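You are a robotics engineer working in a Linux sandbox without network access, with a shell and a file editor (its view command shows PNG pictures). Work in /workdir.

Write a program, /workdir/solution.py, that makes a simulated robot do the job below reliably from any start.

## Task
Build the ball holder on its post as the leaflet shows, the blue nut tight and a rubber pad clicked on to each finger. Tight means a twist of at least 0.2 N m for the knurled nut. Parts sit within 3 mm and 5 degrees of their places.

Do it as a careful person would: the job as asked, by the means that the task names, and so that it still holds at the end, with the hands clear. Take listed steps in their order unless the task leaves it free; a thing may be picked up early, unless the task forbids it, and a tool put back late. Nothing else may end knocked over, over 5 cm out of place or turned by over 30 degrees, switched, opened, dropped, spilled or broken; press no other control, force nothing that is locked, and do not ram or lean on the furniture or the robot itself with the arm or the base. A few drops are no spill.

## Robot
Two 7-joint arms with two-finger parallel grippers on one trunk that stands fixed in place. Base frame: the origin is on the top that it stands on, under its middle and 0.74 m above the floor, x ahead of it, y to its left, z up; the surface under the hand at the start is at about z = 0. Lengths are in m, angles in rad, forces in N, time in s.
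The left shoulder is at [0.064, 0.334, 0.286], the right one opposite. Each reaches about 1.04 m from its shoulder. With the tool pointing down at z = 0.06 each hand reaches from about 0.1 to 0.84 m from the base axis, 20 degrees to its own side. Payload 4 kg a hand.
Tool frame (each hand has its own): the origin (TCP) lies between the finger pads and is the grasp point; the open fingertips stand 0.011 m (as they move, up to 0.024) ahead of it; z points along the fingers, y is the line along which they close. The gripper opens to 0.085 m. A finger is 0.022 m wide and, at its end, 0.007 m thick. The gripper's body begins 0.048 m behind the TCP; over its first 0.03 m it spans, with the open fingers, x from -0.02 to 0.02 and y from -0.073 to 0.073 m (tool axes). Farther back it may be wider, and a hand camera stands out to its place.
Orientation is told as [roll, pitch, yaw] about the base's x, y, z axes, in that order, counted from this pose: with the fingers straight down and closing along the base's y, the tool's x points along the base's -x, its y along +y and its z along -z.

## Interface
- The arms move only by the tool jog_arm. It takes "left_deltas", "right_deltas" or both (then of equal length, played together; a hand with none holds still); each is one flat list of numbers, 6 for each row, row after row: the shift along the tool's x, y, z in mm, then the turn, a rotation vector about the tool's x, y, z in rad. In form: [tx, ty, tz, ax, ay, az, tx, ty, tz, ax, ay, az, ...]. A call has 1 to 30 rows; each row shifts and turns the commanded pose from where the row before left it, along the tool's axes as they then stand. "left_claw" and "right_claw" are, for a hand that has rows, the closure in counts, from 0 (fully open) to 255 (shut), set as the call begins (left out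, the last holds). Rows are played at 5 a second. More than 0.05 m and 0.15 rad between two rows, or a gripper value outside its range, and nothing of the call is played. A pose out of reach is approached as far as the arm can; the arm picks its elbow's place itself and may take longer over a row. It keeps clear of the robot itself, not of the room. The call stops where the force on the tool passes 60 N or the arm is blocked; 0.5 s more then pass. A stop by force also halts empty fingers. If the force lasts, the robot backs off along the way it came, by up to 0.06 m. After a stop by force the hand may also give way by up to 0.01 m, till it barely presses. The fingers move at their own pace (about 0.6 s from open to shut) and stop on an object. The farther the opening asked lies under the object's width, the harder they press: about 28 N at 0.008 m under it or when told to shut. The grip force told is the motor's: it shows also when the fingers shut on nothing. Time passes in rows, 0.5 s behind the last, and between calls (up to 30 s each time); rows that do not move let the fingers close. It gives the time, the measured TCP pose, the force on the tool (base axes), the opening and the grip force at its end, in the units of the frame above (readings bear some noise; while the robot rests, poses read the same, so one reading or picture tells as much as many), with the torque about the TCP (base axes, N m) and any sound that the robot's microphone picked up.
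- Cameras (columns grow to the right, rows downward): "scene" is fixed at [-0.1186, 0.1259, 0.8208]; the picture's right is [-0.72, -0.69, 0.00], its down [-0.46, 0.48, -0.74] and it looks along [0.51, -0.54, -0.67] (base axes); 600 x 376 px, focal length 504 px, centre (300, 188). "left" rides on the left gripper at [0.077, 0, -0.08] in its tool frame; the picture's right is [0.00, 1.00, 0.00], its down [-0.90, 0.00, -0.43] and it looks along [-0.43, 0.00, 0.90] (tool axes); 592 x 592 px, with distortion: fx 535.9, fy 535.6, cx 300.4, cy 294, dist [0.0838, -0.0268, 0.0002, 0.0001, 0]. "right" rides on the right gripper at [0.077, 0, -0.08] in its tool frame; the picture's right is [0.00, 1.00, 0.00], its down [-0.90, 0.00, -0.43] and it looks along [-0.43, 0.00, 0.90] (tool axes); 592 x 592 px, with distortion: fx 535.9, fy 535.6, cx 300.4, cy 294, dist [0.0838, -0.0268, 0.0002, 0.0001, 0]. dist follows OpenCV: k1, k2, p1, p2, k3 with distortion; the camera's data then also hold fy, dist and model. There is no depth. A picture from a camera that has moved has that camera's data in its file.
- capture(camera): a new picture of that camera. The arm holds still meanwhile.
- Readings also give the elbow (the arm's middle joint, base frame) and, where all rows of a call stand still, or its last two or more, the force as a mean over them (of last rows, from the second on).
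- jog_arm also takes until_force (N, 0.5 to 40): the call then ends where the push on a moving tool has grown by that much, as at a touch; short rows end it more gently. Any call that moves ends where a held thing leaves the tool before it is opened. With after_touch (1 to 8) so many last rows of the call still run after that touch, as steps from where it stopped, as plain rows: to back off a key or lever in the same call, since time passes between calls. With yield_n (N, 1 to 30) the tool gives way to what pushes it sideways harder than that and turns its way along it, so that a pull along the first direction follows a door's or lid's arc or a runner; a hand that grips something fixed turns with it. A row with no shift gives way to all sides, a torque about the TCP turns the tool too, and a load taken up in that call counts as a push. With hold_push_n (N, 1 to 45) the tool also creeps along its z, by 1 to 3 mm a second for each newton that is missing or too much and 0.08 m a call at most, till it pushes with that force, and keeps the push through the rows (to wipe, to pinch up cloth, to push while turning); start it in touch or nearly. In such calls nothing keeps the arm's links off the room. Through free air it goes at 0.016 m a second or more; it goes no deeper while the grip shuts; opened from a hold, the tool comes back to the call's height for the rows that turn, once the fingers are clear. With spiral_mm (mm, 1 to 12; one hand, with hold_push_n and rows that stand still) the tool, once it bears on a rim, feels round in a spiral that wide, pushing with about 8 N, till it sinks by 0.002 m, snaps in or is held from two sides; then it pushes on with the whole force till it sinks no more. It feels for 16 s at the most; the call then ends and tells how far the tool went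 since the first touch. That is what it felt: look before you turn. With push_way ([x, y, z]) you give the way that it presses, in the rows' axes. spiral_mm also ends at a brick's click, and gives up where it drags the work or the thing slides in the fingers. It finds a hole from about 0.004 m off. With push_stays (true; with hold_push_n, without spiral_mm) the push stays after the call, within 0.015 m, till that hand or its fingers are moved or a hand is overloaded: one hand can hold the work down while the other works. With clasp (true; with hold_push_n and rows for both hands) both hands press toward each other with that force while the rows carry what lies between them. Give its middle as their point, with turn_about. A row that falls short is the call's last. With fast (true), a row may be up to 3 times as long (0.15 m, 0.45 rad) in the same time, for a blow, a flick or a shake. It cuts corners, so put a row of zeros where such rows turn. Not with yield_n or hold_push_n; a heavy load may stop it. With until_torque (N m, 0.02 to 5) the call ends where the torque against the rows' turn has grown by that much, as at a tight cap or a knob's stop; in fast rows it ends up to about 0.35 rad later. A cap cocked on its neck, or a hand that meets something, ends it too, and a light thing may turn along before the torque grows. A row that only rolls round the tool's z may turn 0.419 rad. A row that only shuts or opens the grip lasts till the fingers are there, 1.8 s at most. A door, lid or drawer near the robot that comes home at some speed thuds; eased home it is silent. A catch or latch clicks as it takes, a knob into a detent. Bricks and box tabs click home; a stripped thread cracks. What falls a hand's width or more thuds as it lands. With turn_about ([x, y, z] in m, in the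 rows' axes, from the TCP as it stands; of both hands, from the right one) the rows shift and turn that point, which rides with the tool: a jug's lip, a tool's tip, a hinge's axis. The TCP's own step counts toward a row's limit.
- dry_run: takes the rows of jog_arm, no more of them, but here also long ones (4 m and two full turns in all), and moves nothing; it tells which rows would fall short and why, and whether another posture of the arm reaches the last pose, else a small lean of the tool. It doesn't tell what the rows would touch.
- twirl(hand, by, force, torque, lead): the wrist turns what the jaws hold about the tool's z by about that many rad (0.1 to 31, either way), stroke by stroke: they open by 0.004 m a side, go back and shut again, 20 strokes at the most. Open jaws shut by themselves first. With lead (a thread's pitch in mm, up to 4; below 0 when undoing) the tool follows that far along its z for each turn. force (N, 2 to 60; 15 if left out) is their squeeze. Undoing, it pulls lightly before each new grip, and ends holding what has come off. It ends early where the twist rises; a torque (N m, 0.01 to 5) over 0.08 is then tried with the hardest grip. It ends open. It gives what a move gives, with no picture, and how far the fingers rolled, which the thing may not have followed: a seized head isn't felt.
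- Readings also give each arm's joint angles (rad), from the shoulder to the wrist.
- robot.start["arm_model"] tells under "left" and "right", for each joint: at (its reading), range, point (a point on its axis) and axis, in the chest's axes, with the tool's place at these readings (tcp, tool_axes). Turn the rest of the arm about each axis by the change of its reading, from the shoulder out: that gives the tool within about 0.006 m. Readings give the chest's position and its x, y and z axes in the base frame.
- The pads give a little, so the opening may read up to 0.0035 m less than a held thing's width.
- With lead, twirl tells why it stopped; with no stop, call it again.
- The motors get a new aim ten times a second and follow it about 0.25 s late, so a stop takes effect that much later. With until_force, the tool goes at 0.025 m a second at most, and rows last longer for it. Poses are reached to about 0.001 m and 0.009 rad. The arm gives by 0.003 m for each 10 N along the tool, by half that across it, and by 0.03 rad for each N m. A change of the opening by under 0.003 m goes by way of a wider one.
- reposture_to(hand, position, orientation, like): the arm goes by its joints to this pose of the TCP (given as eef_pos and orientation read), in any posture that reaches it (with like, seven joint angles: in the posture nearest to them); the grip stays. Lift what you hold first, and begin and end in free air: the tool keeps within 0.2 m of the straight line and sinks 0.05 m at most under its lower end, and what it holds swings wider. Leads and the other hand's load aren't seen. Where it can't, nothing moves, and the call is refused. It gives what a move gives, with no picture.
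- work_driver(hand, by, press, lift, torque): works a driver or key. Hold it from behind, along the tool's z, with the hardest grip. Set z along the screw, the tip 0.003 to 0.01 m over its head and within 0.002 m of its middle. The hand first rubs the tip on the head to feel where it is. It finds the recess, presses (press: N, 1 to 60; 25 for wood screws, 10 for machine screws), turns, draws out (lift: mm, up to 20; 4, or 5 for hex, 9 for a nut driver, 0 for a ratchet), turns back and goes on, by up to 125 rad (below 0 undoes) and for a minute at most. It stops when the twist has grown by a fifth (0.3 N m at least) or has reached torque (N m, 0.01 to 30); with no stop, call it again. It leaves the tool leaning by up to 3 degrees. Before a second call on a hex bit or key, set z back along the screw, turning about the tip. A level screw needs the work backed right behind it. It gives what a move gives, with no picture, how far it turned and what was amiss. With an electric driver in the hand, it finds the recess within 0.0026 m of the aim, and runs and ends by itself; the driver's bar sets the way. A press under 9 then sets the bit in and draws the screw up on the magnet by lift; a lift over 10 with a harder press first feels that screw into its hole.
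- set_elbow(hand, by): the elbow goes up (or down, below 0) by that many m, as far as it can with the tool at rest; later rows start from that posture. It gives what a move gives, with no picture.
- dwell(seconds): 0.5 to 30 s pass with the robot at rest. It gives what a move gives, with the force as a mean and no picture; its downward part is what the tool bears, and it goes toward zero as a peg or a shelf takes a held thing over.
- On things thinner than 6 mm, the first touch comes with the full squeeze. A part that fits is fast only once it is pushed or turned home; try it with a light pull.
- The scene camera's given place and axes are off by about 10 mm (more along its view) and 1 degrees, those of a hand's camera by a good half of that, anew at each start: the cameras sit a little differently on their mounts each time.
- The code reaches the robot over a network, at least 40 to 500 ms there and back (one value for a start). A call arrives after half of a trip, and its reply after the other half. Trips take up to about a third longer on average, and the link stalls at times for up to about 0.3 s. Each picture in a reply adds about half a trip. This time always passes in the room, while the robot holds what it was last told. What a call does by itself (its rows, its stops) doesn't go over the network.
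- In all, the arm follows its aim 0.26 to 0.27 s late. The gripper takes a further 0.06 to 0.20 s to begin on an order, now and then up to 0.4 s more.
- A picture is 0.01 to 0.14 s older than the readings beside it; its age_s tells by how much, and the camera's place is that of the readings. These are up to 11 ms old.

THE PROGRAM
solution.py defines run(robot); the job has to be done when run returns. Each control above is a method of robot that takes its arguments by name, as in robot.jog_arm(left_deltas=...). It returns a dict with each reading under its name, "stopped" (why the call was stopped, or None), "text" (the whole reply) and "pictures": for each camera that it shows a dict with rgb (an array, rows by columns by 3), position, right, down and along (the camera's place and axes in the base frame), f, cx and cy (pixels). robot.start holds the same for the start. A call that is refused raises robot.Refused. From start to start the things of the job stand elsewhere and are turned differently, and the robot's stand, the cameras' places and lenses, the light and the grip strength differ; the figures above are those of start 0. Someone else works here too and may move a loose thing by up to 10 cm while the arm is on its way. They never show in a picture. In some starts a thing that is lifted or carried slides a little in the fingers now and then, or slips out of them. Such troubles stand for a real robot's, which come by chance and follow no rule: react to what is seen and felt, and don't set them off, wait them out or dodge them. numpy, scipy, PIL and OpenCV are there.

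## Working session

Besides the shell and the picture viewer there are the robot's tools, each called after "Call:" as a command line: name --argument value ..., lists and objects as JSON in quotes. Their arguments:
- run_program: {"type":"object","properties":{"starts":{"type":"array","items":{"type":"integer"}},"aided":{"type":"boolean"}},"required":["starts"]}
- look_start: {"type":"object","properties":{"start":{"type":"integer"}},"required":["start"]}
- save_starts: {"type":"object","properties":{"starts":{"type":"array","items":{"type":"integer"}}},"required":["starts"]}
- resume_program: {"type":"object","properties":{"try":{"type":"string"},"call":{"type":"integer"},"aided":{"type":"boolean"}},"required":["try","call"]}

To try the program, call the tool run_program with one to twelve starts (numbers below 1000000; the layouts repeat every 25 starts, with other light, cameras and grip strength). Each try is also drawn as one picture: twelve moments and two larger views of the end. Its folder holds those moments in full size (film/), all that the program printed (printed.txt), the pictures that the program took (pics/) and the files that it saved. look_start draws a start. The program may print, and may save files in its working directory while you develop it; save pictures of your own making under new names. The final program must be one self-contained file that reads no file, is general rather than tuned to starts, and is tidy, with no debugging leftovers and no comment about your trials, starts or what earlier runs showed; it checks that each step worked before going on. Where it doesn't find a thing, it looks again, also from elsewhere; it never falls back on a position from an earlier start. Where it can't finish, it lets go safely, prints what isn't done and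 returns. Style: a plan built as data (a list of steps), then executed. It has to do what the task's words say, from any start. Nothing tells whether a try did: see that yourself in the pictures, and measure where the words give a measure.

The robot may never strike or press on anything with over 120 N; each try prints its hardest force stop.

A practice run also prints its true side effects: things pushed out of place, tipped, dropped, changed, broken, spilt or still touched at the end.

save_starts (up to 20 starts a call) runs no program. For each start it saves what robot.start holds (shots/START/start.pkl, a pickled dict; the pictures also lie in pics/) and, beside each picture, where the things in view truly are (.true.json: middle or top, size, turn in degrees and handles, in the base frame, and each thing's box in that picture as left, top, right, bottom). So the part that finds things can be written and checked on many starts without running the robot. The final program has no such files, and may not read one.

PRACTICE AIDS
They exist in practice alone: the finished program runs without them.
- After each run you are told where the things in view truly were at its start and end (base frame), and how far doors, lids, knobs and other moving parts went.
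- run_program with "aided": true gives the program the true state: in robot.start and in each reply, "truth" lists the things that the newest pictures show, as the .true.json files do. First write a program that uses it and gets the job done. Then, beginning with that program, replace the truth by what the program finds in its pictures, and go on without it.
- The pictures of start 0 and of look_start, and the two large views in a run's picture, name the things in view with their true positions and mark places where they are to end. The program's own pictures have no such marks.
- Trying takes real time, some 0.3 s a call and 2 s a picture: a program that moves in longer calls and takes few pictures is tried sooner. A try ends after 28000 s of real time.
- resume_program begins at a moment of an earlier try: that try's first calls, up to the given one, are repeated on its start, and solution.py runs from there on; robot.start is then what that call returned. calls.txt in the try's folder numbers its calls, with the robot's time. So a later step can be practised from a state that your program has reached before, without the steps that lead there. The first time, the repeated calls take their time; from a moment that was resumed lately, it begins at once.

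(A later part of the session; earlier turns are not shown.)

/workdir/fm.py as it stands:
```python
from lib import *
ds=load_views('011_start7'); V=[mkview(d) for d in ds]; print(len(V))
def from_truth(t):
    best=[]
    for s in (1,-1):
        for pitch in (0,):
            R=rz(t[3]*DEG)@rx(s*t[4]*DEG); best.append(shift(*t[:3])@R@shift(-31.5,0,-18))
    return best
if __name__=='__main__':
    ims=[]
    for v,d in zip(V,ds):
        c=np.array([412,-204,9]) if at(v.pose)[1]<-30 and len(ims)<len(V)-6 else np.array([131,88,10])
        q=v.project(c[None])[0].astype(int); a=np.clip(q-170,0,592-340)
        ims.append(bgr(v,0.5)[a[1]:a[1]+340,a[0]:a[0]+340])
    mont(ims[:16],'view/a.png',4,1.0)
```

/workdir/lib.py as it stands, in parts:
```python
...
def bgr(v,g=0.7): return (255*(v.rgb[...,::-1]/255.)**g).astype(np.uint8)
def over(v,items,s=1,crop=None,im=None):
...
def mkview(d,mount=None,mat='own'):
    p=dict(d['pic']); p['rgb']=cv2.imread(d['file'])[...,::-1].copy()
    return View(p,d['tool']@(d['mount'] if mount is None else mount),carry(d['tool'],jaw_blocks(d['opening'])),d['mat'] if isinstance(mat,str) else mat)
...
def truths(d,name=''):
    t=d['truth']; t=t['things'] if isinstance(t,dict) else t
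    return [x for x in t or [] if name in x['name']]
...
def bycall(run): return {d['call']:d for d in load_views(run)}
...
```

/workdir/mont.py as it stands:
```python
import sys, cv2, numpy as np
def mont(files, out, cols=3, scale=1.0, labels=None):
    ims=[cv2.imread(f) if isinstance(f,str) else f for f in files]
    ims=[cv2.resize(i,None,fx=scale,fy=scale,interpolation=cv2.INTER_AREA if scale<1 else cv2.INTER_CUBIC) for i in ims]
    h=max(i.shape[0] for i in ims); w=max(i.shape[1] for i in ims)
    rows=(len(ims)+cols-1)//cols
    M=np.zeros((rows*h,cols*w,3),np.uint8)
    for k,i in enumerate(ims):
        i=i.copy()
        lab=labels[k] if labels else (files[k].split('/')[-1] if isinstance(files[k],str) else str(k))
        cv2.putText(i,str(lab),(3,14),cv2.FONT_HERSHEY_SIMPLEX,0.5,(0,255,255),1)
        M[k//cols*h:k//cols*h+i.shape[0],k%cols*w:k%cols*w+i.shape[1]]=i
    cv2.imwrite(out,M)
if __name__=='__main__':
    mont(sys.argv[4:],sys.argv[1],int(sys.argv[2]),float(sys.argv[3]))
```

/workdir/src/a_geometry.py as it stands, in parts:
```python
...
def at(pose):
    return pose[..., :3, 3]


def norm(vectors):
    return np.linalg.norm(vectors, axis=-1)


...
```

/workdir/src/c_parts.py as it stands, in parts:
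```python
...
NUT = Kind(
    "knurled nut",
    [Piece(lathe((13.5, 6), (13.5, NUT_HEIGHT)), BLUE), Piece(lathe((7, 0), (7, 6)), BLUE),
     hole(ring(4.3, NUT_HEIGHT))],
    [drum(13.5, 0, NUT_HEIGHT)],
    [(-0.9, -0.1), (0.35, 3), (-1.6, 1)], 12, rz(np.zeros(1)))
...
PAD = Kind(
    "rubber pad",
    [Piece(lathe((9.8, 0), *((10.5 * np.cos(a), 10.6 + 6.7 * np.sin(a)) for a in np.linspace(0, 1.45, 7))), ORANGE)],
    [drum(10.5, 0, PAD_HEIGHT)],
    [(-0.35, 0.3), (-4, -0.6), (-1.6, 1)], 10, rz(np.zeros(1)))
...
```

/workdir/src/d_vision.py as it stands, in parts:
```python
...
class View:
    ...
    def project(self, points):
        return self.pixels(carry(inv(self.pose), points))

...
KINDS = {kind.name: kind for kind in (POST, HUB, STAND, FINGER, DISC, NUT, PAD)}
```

```bash
cd /workdir
grep -n heard runs/01[67]_start7/trace.txt | cut -c1-60,150-400 | head; cat fm2.py | head -60; rm -f view/*.png; python3 - <<'E'
from lib import *
D=bycall('017_start7')
print([ (t['name'],t['size']) for t in truths(D[595]) if 'finger' not in t['name']])
ims=[]
for c in (603,649,595,641,591,519,489,534):
    d=D[c]; v=mkview(d)
    if d['load']: k,p=KINDS[d['load']],d['tool']@d['hold']
    else:
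        k=NUT if c==534 else PAD
        p=min([p for n,p,f in d['things'] if n==k.name],key=lambda p:norm(v.project(at(p)[None])[0]-[296,230]))
    ims.append(over(v,[(k,p)],370,25,bgr(v,0.6)))
mont(ims,'view/a.png',4,1)
E
```

```text
runs/017_start7/trace.txt:173:[588 1191.0] jog_arm {'left_dew20.8 F[0.4, -0.6, 5.5] M[-0.04, 0.01, -0.02] left joints allow a turn about the tool's z of: [4.014, -3.665] | heard: snap
runs/017_start7/trace.txt:198:[613 1228.2] jog_arm {'left_de.8 F[-0.12, -0.29, -0.14] M[0.0, -0.01, 0.01] left joints allow a turn about the tool's z of: [3.491, -3.665] | heard: thud
from fm import *
S=np.array([0,6,12,18,23,28,32,36,40,44,48,52,56.])
P0=dict(ta=4.5,tb=5.,tl=18.,cx=.3,cy=1.,cz=1.5,top=6.,hl=14.5,hw=4.7,hz=0.,ht=6.,kx=59.5,kr0=4.7,kz0=27.,kr=8.2,kz1=32.,kz2=45.,gr=3.7,gz=54.,gc=1.2,gcz=1.2,se=56.7,so=3.9,sy=1.,bias=0.)
for i,s in enumerate(S): P0['r%d'%i]=float(np.interp(s,range(0,60,6),[r for r,_ in SPINDLE_PROFILE]))
def model(P):
    globals().update(P); SP=shift(12,0,so)@ry(se*DEG); pr=[(P['r%d'%i],s) for i,s in enumerate(S)]
    pcs=[np.vstack([block(-ta,ta,-tb,tb,-tl+cz,top),rect(-ta+cx,ta-cx,-tb+cy,tb-cy,-tl)]),block(0,hl,-hw,hw,hz,ht),
      lathe((kr0,kz0),(kr,kz1),(kr,kz2-.5),(kr-.5,kz2))+[kx,0,0],lathe((gr,kz2),(gr,gz-gcz),(gr-gc,gz))+[kx,0,0]]
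    pcs+=[carry(SP,lathe(*pr[a:b])*[1,sy,1]) for a,b in((0,3),(2,4),(3,5),(4,13))]
    return FINGER._replace(pieces=[Piece(p,DARK) for p in pcs])
def outline_idx(view,kind,sa):
    # like outline, with vertex indices
    bodies=np.zeros(view.rgb.shape[:2],np.uint8); out=[]; o=0
    for pc in kind.pieces:
        px=view.pixels(carry(sa,pc.points)); paint(bodies,px,1)
        od=cv2.convexHull(px.astype(np.float32),returnPoints=False).ravel(); od=np.r_[od,od[0]]
        sd=np.diff(px[od],axis=0); run=np.r_[0,np.cumsum(norm(sd)+1e-9)]; st=np.arange(1,run[-1],2.); j=np.searchsorted(run,st)-1; w=(st-run[j])/(run[j+1]-run[j])
        out.append(np.c_[od[j]+o,od[j+1]+o,w,np.c_[sd[j,1],-sd[j,0]]/norm(sd[j])[:,None],px[od[j]]+w[:,None]*sd[j]]); o+=len(px)
    out=np.vstack(out); return out[sample(bodies,(out[:,5:7]+2.5*out[:,3:5])[None])[0]==0]
def bundle(sights,poses,P,free,reaches,mount=True):
    # sights: (view,pose index,skyline)
    keys=list(free); n=len(poses); x=np.zeros(len(keys)+6*n+6+6*len(sights))
    pri=np.r_[np.full(len(keys),1/3.),np.zeros(6*n),np.array([1/.2]*3+[1/.001]*3)*(3 if mount else 1e3),np.tile([1/.15]*3+[1/.0006]*3,len(sights))*3]
    sc=np.r_[np.ones(len(keys)),np.tile([1,1,1,.02,.02,.02],n+1+len(sights))]
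    def un(x):
        Q=dict(P); Q.update({k:P[k]+x[i] for i,k in enumerate(keys)}); r=x[len(keys):].reshape(-1,6)
        return Q,[p@shift(30,0,18)@nudge(r[i])@shift(-30,0,-18) for i,p in enumerate(poses)],[inv(v.pose@nudge(r[n]+r[n+1+i])) for i,(v,_,_) in enumerate(sights)]
    for reach in reaches:
        Q,ps,cams=un(x); K=model(Q); obs=[]
        for (v,i,sk),c in zip(sights,cams):
            o=outline_idx(v,K,c@ps[i]); o=o[v.holds(o[:,5:7],6)&(sample(sk,o[None,:,5:7])[0]<900)]
            d,f=find_edges(v,o[:,5:7],o[:,3:5],np.tile(DARK,(len(o),1)),np.zeros(len(o),bool),reach)
            o[:,5:7]+=d[:,None]*o[:,3:5]; obs.append(o[f])
        def res(x):
            Q,ps,cams=un(x); X=points_of(model(Q)); r=[]
            for (v,i,_),c,o in zip(sights,cams,obs):
                p=X[o[:,0].astype(int)]*(1-o[:,2:3])+X[o[:,1].astype(int)]*o[:,2:3]
                r.append(((v.pixels(carry(c@ps[i],p))-o[:,5:7])*o[:,3:5]).sum(1)+Q['bias'])
            return np.concatenate(r)
        r=res(x); J=np.array([(res(x+np.eye(len(x))[k]*sc[k]*.01)-r)/(sc[k]*.01) for k in range(len(x))]).T; dx=np.zeros(len(x))
        for soft in np.linspace(1,.2,7)*reach:
            W=1/(1+((r+J@dx)/soft)**2); H=(J.T*W)@J+np.diag(pri**2+1e-6); dx=-np.linalg.solve(H,(J.T*W)@r+pri**2*x)
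        x=x+dx
    r=res(x); Q,ps,cams=un(x); o=np.cumsum([0]+[len(b) for b in obs])
    print('med',np.array([np.median(abs(r[a:b])) for a,b in zip(o,o[1:])]),'mount',x[len(keys)+6*n:][:6]*[1,1,1,1e3,1e3,1e3])
    return Q,ps,cams
def init(v,t):
    g=[p@rz(a) for p in from_truth(t) for a in(-.1,.1)]
    return best_match(v,v.skyline(),FINGER,g,(5,5,1,.15,.15,.15)).pose
if __name__=='__main__':
    poses=[init(V[0],(412,-204,9,-104,90)),init(V[15],(131,88,10,-106,101))]
    sights=[(v,int(i>=15),v.skyline()) for i,v in enumerate(V)]
    _,poses,_=bundle(sights,poses,P0,[],(8,6,4))
    Q,poses,cams=bundle(sights,poses,P0,[k for k in P0 if k not in('top','r0','r12')],(5,4,3,2.5,2.5))
    print({k:round(float(v),2) for k,v in Q.items()})
    for p in poses: print(carry(p,[[31.5,0,18]]),tilt_of(p)/DEG,p[2],(p@BELLY)[2,3],carry(p,points_of(model(Q)))[:,2].min())
    pickle.dump((Q,poses),open('FM.pkl','wb')); ims=[]
    for i in (3,5,6,8,10,11):
        V[i].pose=inv(cams[i]); ims.append(show(V[i],model(Q),poses[0],640,g=0.5))
    mont(ims,'view/a.png',3,0.8)
[('holder hub', [0.058, 0.058, 0.026]), ('clamp disc', [0.044, 0.044, 0.008]), ('knurled nut', [0.027, 0.027, 0.015]), ('rubber pad', [0.021, 0.021, 0.017]), ('rubber pad', [0.021, 0.021, 0.017]), ('rubber pad', [0.021, 0.021, 0.017]), ('rubber pad', [0.021, 0.021, 0.017]), ('rubber pad', [0.021, 0.021, 0.017]), ('leaflet', [0.42, 0.193, 0.265])]
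```

View /workdir/view/a.png

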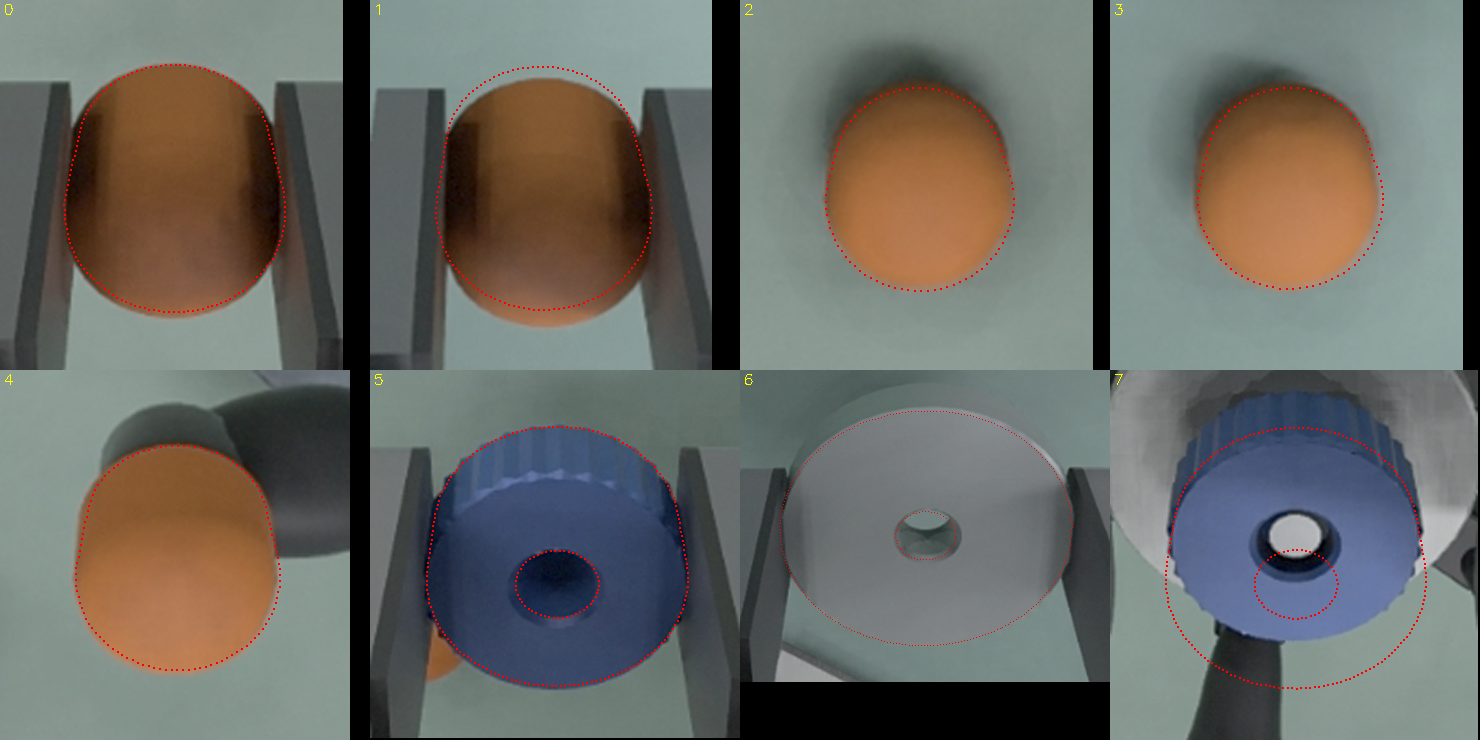

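```bash
cd /workdir; wc -l src/*.py; cat src/a_geometry.py src/b_arm.py src/c_parts.py
```

```text
  141 src/a_geometry.py
  104 src/b_arm.py
  181 src/c_parts.py
  209 src/d_vision.py
  240 src/e_hand.py
  238 src/f_cell.py
  246 src/g_handling.py
  160 src/h_steps.py
   53 src/z_plan.py
 1572 total
"""Builds the ball holder on its post, as its leaflet shows.

The hand cameras are calibrated on the post's plate and every part is found by
fitting its outline to the pictures. A holder finger lies on its side, so it is
first stood up in a finger stand and then taken again by its heel. PLAN, at the
end of the file, lists the steps; each one checks its own result.

Lengths are in mm, angles in rad, and poses are 4 x 4 matrices.
"""
import heapq
from collections import Counter, namedtuple
from functools import lru_cache, partial
from itertools import islice

import cv2
import numpy as np
from scipy.ndimage import gaussian_filter1d
from scipy.optimize import least_squares
from scipy.spatial.distance import cdist
from scipy.spatial.transform import Rotation

PI = np.pi
DEG = PI / 180


class Setback(Exception):
    """Something did not go as planned; the step may be tried again."""


# ---------------------------------------------------------------- geometry

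def shift(x, y, z):
    x, y, z = np.broadcast_arrays(x, y, z)
    pose = np.tile(np.eye(4), x.shape + (1, 1))
    pose[..., 0, 3], pose[..., 1, 3], pose[..., 2, 3] = x, y, z
    return pose


def turn(axis, angle):
    i, j = (axis + 1) % 3, (axis + 2) % 3
    pose = np.tile(np.eye(4), np.shape(angle) + (1, 1))
    pose[..., i, i] = pose[..., j, j] = np.cos(angle)
    pose[..., j, i], pose[..., i, j] = np.sin(angle), -np.sin(angle)
    return pose


def rx(angle):
    return turn(0, angle)


def ry(angle):
    return turn(1, angle)


def rz(angle):
    return turn(2, angle)


def nudge(step):
    """The pose for a shift and a rotation vector."""
    pose = shift(*step[:3])
    pose[:3, :3] = Rotation.from_rotvec(step[3:6]).as_matrix()
    return pose


def step_of(pose):
    return np.r_[pose[:3, 3], Rotation.from_matrix(pose[:3, :3]).as_rotvec()]


def inv(pose):
    return np.linalg.inv(pose)


def carry(pose, points):
    """Points given in a frame, in the frame that its pose is given in."""
    return np.asarray(points, float) @ pose[..., :3, :3].swapaxes(-1, -2) + pose[..., None, :3, 3]


def at(pose):
    return pose[..., :3, 3]


def norm(vectors):
    return np.linalg.norm(vectors, axis=-1)


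def apart(a, b):
    return norm(at(a) - at(b))


def yaw_of(pose):
    return np.arctan2(pose[1, 0], pose[0, 0])


def tilt_of(pose):
    return np.arccos(np.clip(pose[2, 2], -1, 1))


def wrapped(angle):
    return (angle + PI) % (2 * PI) - PI


def levelled(pose, z):
    return shift(*at(pose)[:2], z) @ rz(yaw_of(pose))


def raised(pose, height):
    return shift(0, 0, height) @ pose


def backed(pose, length):
    return pose @ shift(0, 0, -length)


def grid(*axes):
    return [a.ravel() for a in np.meshgrid(*axes, indexing="ij")]


def angles(count):
    return np.arange(count) * 2 * PI / count


def ring(radius, z, count=36, phase=0.0):
    a = phase + angles(count)
    return np.c_[radius * np.cos(a), radius * np.sin(a), np.full(count, z)]


def lathe(*profile):
    return np.vstack([ring(radius, z) for radius, z in profile])


def rect(x0, x1, y0, y1, z):
    return np.array([[x0, y0, z], [x1, y0, z], [x1, y1, z], [x0, y1, z]], float)


def block(x0, x1, y0, y1, z0, z1):
    return np.vstack([rect(x0, x1, y0, y1, z0), rect(x0, x1, y0, y1, z1)])


DOWN = ry(PI)


# ---------------------------------------------------------------- the arms

# The first joint is kept from swinging the arm behind the camera pole.
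JOINT_LOW = np.array([-3.05, -2.19, -3.05, 0.25, -3.05, -2.04, -3.05])
JOINT_HIGH = np.array([1.65, 2.19, 3.05, 2.56, 3.05, 2.04, 3.05])
ARM_TWISTS = np.array([0, -0.35, 0.35, -0.7, 0.7, -1.05, 1.05])
WRIST_TO_TCP = 309.4
FULL_OPENING = 85.0
BODY_BALLS = np.array(
    [[0, 0, -80, 32], [80, 0, -97, 23], [55, 0, -115, 24], [52, 22, -165, 30], [52, -22, -165, 30]]
    + [[*point, 16] for point in ring(38, -99, 8)] + [[0, 0, z, 54] for z in range(-135, -311, -35)], float)


def tip_reach(opening):
    """How far the fingertips stand ahead of the TCP at an opening."""
    return np.sqrt(57.15 ** 2 - (opening / 2 - 5.1) ** 2) - 32.5


def jaw_balls(opening):
    """Balls (x, y, z, radius) that fill the gripper's two fingers."""
    y, tip = opening / 2, tip_reach(opening)
    balls = [(x, y + out, tip - 1, 1) for x in (-10, 0, 10) for out in (1, 6)]
    balls += [(x, y + 3.7, tip - back, 3.7) for x in (-7.5, 7.5) for back in (5, 12, 19, 27)]
    balls += [(x, y + out, tip - back, r) for x in (-5, 5) for out, back, r in ((10, 35, 9), (18, 49, 13))]
    balls += [(0, y / 2 + 34, -52, 17), (0, 53, -73, 16), (0, y / 2 + 4, -52, 19)]
    balls = np.array(balls, float)
    return np.vstack([balls, balls * [1, -1, 1, 1]])


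def jaw_blocks(opening):
    """Blocks that cover what the fingers hide from the hand's camera."""
    y, tip = opening / 2, tip_reach(opening)
    blocks = np.array([block(-11, 11, y + 0.3, y + 7, tip - 38, tip - 0.5),
                       block(-14, 14, y + 4, y + 14, tip - 60, tip - 18),
                       block(-18, 18, y + 4, 70, tip - 75, tip - 40)])
    return np.vstack([blocks, blocks * [1, -1, 1]])


def carry_balls(pose, balls):
    centres = carry(pose, balls[:, :3])
    return np.concatenate([centres, np.broadcast_to(balls[:, 3:], centres.shape[:-1] + (1,))], -1)


class Arm:
    """Kinematics of one arm; the left one is the mirror image of the right one."""

    def __init__(self, side):
        self.sign = 1 if side == "right" else -1
        self.shoulder = np.array([60, -330 * self.sign, 285.5])
        self.upper = np.array([0, -11.8 * self.sign, 420.9])
        self.fore = np.array([0, 13.1 * self.sign, 314.3])

    def frames(self, q):
        """The frames at the elbow, the wrist and the TCP."""
        s, q = self.sign, np.moveaxis(q, -1, 0)
        elbow = shift(*self.shoulder) @ rz(s * q[0]) @ ry(q[1]) @ shift(*self.upper)
        wrist = elbow @ rz(-s * q[2]) @ ry(q[3]) @ shift(*self.fore)
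        return elbow, wrist, wrist @ rz(-s * q[4]) @ ry(q[5]) @ rz(PI - s * q[6]) @ shift(0, 0, WRIST_TO_TCP)

    def tool(self, q):
        return self.frames(q)[2]

    def link_balls(self, q):
        """Balls along the upper arm (6) and the forearm (5)."""
        elbow, wrist, _ = (at(frame)[..., None, :] for frame in self.frames(q))
        upper = self.shoulder + (elbow - self.shoulder) * np.linspace(1 / 6, 1, 6)[:, None]
        fore = elbow + (wrist - elbow) * np.linspace(0.17, 0.83, 5)[:, None]
        centres = np.concatenate([upper, fore], -2)
        return np.concatenate([centres, np.full(centres.shape[:-1] + (1,), 58.0)], -1)

    def solve(self, poses, twists=ARM_TWISTS):
        """Joint angles for each pose, upper arm twist and wrist flip; NaN where there are none."""
        s, poses = self.sign, poses[..., None, :, :]
        reach = at(backed(poses, WRIST_TO_TCP)) - self.shoulder
        (_, a, upper), (_, b, fore) = self.upper, self.fore
        along, across = upper * fore, -a * fore * np.sin(s * twists)
        need = (norm(reach) ** 2 - a * a - b * b - upper ** 2 - fore ** 2) / 2 - a * b * np.cos(twists)
        with np.errstate(invalid="ignore"):
            bend = np.arctan2(across, along) + np.arccos(need / np.hypot(along, across))
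            twist = np.broadcast_to(twists, bend.shape)
            limb = at(shift(*self.upper) @ rz(-s * twist) @ ry(bend) @ shift(*self.fore))
            out = np.sqrt(limb[..., 0] ** 2 + limb[..., 2] ** 2 - reach[..., 2] ** 2)
        lean = np.arctan2(out, reach[..., 2]) - np.arctan2(limb[..., 0], limb[..., 2])
        swing = np.arctan2(reach[..., 1], reach[..., 0]) - np.arctan2(limb[..., 1], out)
        rest = (rz(swing) @ ry(lean) @ rz(-s * twist) @ ry(bend)).swapaxes(-1, -2) @ poses
        postures = []
        for flip in (1, -1):
            roll = np.arctan2(flip * rest[..., 1, 2], flip * rest[..., 0, 2])
            pitch = flip * np.arccos(np.clip(rest[..., 2, 2], -1, 1))
            spin = np.arctan2(flip * rest[..., 2, 1], -flip * rest[..., 2, 0])
            postures.append(np.stack([s * swing, lean, twist, bend, -s * roll, pitch, s * (PI - spin)], -1))
        return wrapped(np.concatenate(postures, -2))


def slack(q):
    """How far the joints are from the nearest end of their ranges."""
    return np.nan_to_num(np.minimum(q - JOINT_LOW, JOINT_HIGH - q).min(-1), nan=-1)


def effort(q0, q1):
    change = np.abs(q1 - q0)
    return change.max(-1) + 0.15 * change.sum(-1)



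# ---------------------------------------------------------------- the parts

# A piece is a convex body, the rim of a face or the rim of a hole. Its cue is the
# mix of red, green and blue that rises outward across its edge.
BODY, FACE, HOLE = range(3)
Piece = namedtuple("Piece", "points cue role", defaults=(BODY,))
# A solid is a box or an upright drum in its own frame, to be kept clear of.
Solid = namedtuple("Solid", "pose half radius")
# Tones are the ranges of green, blue and brightness, counted from the mat's.
Kind = namedtuple("Kind", "name pieces solids tones height rests")

DARK, BRIGHT, GREY = (0.33, 0.33, 0.33), (-0.7, 0.3, -0.6), (-1.5, 3, -1.5)
ORANGE, BLUE = (-1, 0, 1), (0, 1, -1)


def slab(x0, x1, y0, y1, z0, z1, frame=np.eye(4)):
    middle = shift((x0 + x1) / 2, (y0 + y1) / 2, (z0 + z1) / 2)
    return Solid(frame @ middle, np.array([x1 - x0, y1 - y0, z1 - z0]) / 2, 0)


def drum(radius, z0, z1, frame=np.eye(4)):
    return Solid(frame @ shift(0, 0, (z0 + z1) / 2), np.array([0, 0, (z1 - z0) / 2]), radius)


def hole(points):
    return Piece(points, DARK, HOLE)


COLLAR_TOP, HEX_TOP, STUD_TOP = 34.0, 58.0, 90.0
POST = Kind(
    "post",
    [Piece(np.vstack([block(-49.5, 49.5, -49.5, 49.5, 0, 8), block(-50, 50, -50, 50, 0.5, 7.5)]), GREY),
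     Piece(lathe((16, 8), (16, COLLAR_TOP)), None), Piece(lathe((8, COLLAR_TOP), (8, HEX_TOP)), None),
     Piece(lathe((4.2, HEX_TOP), (4.2, STUD_TOP)), None)],
    [slab(-50, 50, -50, 50, 0, 12), drum(16, 0, COLLAR_TOP), drum(7.5, 0, HEX_TOP), drum(4, 0, STUD_TOP)],
    [(-0.5, -0.07), (0.02, 0.6), (-1.8, 0.3)], 8, rz(np.arange(-2, 3) * 0.15))

HUB_HEIGHT = 26.0
SOCKETS = rz(angles(6)) @ shift(20.5, 0, HUB_HEIGHT)
HUB = Kind(
    "hub",
    [Piece(lathe((28, 0), (29, 1), (29, 25), (28, HUB_HEIGHT)), GREY), hole(ring(7.75, HUB_HEIGHT, 6, PI / 6))]
    + [hole(carry(socket, rect(-4.88, 4.88, -5.38, 5.38, 0))) for socket in SOCKETS],
    [drum(29, 0, HUB_HEIGHT)],
    [(-0.4, -0.06), (-0.3, 0.25), (-0.7, 0.35)], 20, rz(angles(24)[:4]))

STAND_HEIGHT = 22.0
STAND_HOLES = shift(-20, np.array([-46, 0, 46]), STAND_HEIGHT)
STAND = Kind(
    "finger stand",
    [Piece(block(-35, 35, -68, 68, 0, STAND_HEIGHT), GREY)]
    + [hole(carry(place, rect(-5.2, 5.2, -5.8, 5.8, 0))) for place in STAND_HOLES],
    [slab(-35, 35, -68, 68, 0, STAND_HEIGHT)],
    [(-0.4, -0.06), (-0.45, 0.15), (0.1, 2)], 18, rz(angles(36)))

# A holder finger's origin is where its tenon meets its heel, with x toward its knob.
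TENON_LENGTH, HEEL_HEIGHT = 19.1, 6.85
PEG, PEG_LENGTH = shift(60, 0, 45.1), 9.05
SPINDLE = shift(12, 0, 4.6) @ ry(56.6 * DEG)
SPINDLE_PROFILE = list(zip((3.3, 4.8, 5.45, 6.5, 7.95, 9.15, 9.95, 10.37, 10.2, 9.68, 8.55, 7.55, 7),
                           (0, 6, 12, 18, 23, 28, 32, 36, 40, 44, 48, 52, 56)))
BELLY, KNOB, TENON = SPINDLE @ shift(0, 0, 37), PEG @ shift(0, 0, -5), shift(0, 0, -9)
BELLY_RADIUS, BELLY_WIDTH = 10.6, 20.6
# Until the disc clamps it, a finger leans outward in its socket.
SAG = shift(0.2, 0, 0.4) @ ry(1.8 * DEG)
FINGER = Kind(
    "holder finger",
    [Piece(points, DARK) for points in (
        np.vstack([block(-4.68, 4.68, -5.2, 5.2, 1.9 - TENON_LENGTH, HEEL_HEIGHT),
                   rect(-3.05, 3.05, -3.5, 3.5, -TENON_LENGTH)]),
        block(0, 14.7, -4.8, 4.8, 0, HEEL_HEIGHT),
        carry(PEG, lathe((4.95, -17.75), (8.36, -12.7), (8.36, -0.5), (7.85, 0))),
        carry(PEG, lathe((3.9, 0), (3.9, PEG_LENGTH - 1.5), (2.8, PEG_LENGTH))),
        carry(SPINDLE, lathe(*SPINDLE_PROFILE[:3])), carry(SPINDLE, lathe(*SPINDLE_PROFILE[2:4])),
        carry(SPINDLE, lathe(*SPINDLE_PROFILE[3:])))],
    [slab(-4.6, 4.6, -5.1, 5.1, -TENON_LENGTH, HEEL_HEIGHT), slab(0, 14.7, -4.8, 4.8, 0, HEEL_HEIGHT),
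     drum(5.5, 4, 16, SPINDLE), drum(10, 20, 52, SPINDLE), drum(8.3, -16, 0, PEG), drum(3.9, 0, PEG_LENGTH, PEG)],
    [(-0.5, -0.04), (-0.4, 0.2), (-4, -0.6)], 10,
    (rz(angles(24))[:, None] @ shift(0, 0, 10) @ ry(PI / 2) @ rz(angles(6) + PI / 2) @ shift(0, 0, -26)
     @ inv(SPINDLE)).reshape(-1, 4, 4))

DISC_HEIGHT, DISC_SEAT = 8.0, COLLAR_TOP + HUB_HEIGHT + HEEL_HEIGHT
DISC = Kind(
    "clamp disc",
    [Piece(lathe((23, 0), (23, DISC_HEIGHT)), None), Piece(ring(22.8, DISC_HEIGHT), BRIGHT, FACE),
     hole(ring(4.7, DISC_HEIGHT))],
    [drum(23, 0, DISC_HEIGHT)],
    [(-0.4, -0.05), (-0.35, 0.2), (-0.4, 1)], 7, rz(np.zeros(1)))

NUT_HEIGHT = 15.0
NUT = Kind(
    "knurled nut",
    [Piece(lathe((13.5, 6), (13.5, NUT_HEIGHT)), BLUE), Piece(lathe((7, 0), (7, 6)), BLUE),
     hole(ring(4.3, NUT_HEIGHT))],
    [drum(13.5, 0, NUT_HEIGHT)],
    [(-0.9, -0.1), (0.35, 3), (-1.6, 1)], 12, rz(np.zeros(1)))

PAD_HEIGHT = 17.3
PAD = Kind(
    "rubber pad",
    [Piece(lathe((9.8, 0), *((10.5 * np.cos(a), 10.6 + 6.7 * np.sin(a)) for a in np.linspace(0, 1.45, 7))), ORANGE)],
    [drum(10.5, 0, PAD_HEIGHT)],
    [(-0.35, 0.3), (-4, -0.6), (-1.6, 1)], 10, rz(np.zeros(1)))

# The leaflet leans back from its foot, which lies along its y axis.
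LEAFLET_FACE = ry(36 * DEG)
LEAFLET = Kind(
    "leaflet", [Piece(carry(LEAFLET_FACE, block(0, 3, -210, 210, 0, 328)), GREY)],
    [slab(0, 60, -212, 212, 0, 330, LEAFLET_FACE), slab(60, 200, -212, 212, 0, 80)], STAND.tones, 0, None)

# The workplace around the post: back wall, side wall, bins and the next station.
SURROUNDINGS = [slab(450, 600, -900, 1400, 0, 1200), slab(-500, 600, -800, -585, 0, 1200),
                slab(207, 450, 250, 700, 0, 130), slab(-300, 450, 450, 1000, 0, 90), slab(270, 450, 600, 1100, 0, 280)]
ANY_LEAFLET = slab(215, 450, -290, 290, 0, 270)
BENCH_TOP = slab(-2000, 2000, -2000, 2000, -100, 0)
CAMERA_POLE = [drum(78, 0, 135), drum(30, 0, 1000)]
ARM_COLUMN = [drum(50, 0, 200), drum(68, 200, 350)]


class Thing:
    """A part, where it was last seen, and whether it has been built in."""

    def __init__(self, kind, pose, is_fitted=False):
        self.kind, self.pose, self.is_fitted = kind, pose, is_fitted
        self.seen_from = np.inf

    @property
    def middle(self):
        return at(self.pose @ (BELLY if self.kind is FINGER else shift(0, 0, self.kind.height / 2)))

    @property
    def solids(self):
        return placed(self.kind.solids, self.pose)


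def points_of(kind):
    return np.vstack([piece.points for piece in kind.pieces])


def grounded(kind, pose):
    """The pose lifted or lowered till the part touches the bench."""
    return raised(pose, -carry(pose, points_of(kind))[:, 2].min())


def balls_of(kind):
    """Small balls spread over a part, to test it against solids."""
    points = np.vstack([piece.points[::1 if len(piece.points) < 20 else 5] for piece in kind.pieces])
    return np.c_[points, np.zeros(len(points))]


def placed(solids, pose):
    return [solid._replace(pose=pose @ solid.pose) for solid in solids]


HORIZON = 40.0


def clearance(balls, solids):
    """For each set of balls, its distance from the solids, up to HORIZON."""
    flat = balls.reshape(-1, 4)
    centres, radii = flat[:, :3], flat[:, 3]
    under = centres[:, 2] - radii
    least = np.full(len(flat), HORIZON)
    low, high = (centres - radii[:, None]).min(0) - HORIZON, (centres + radii[:, None]).max(0) + HORIZON
    for pose, half, radius in solids:
        extent = np.abs(pose[:3, :3]) @ (half + [radius, radius, 0])
        if (at(pose) + extent < low).any() or (at(pose) - extent > high).any():
            continue
        near = np.flatnonzero(under < pose[2, 3] + extent[2] + HORIZON)
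        x, y, z = (np.abs((centres[near] - at(pose)) @ pose[:3, :3]) - half).T
        side = np.hypot(np.maximum(x, 0), np.maximum(y, 0)) + np.minimum(np.maximum(x, y), 0) - radius
        gap = np.hypot(np.maximum(side, 0), np.maximum(z, 0)) + np.minimum(np.maximum(side, z), 0)
        least[near] = np.minimum(least[near], gap - radii[near])
    return least.reshape(balls.shape[:-1]).min(-1)


def ball_clearance(balls, others):
    gaps = cdist(balls.reshape(-1, 4)[:, :3], others[:, :3]) - others[:, 3]
    return (gaps.min(1).reshape(balls.shape[:-1]) - balls[..., 3]).min(-1)
```

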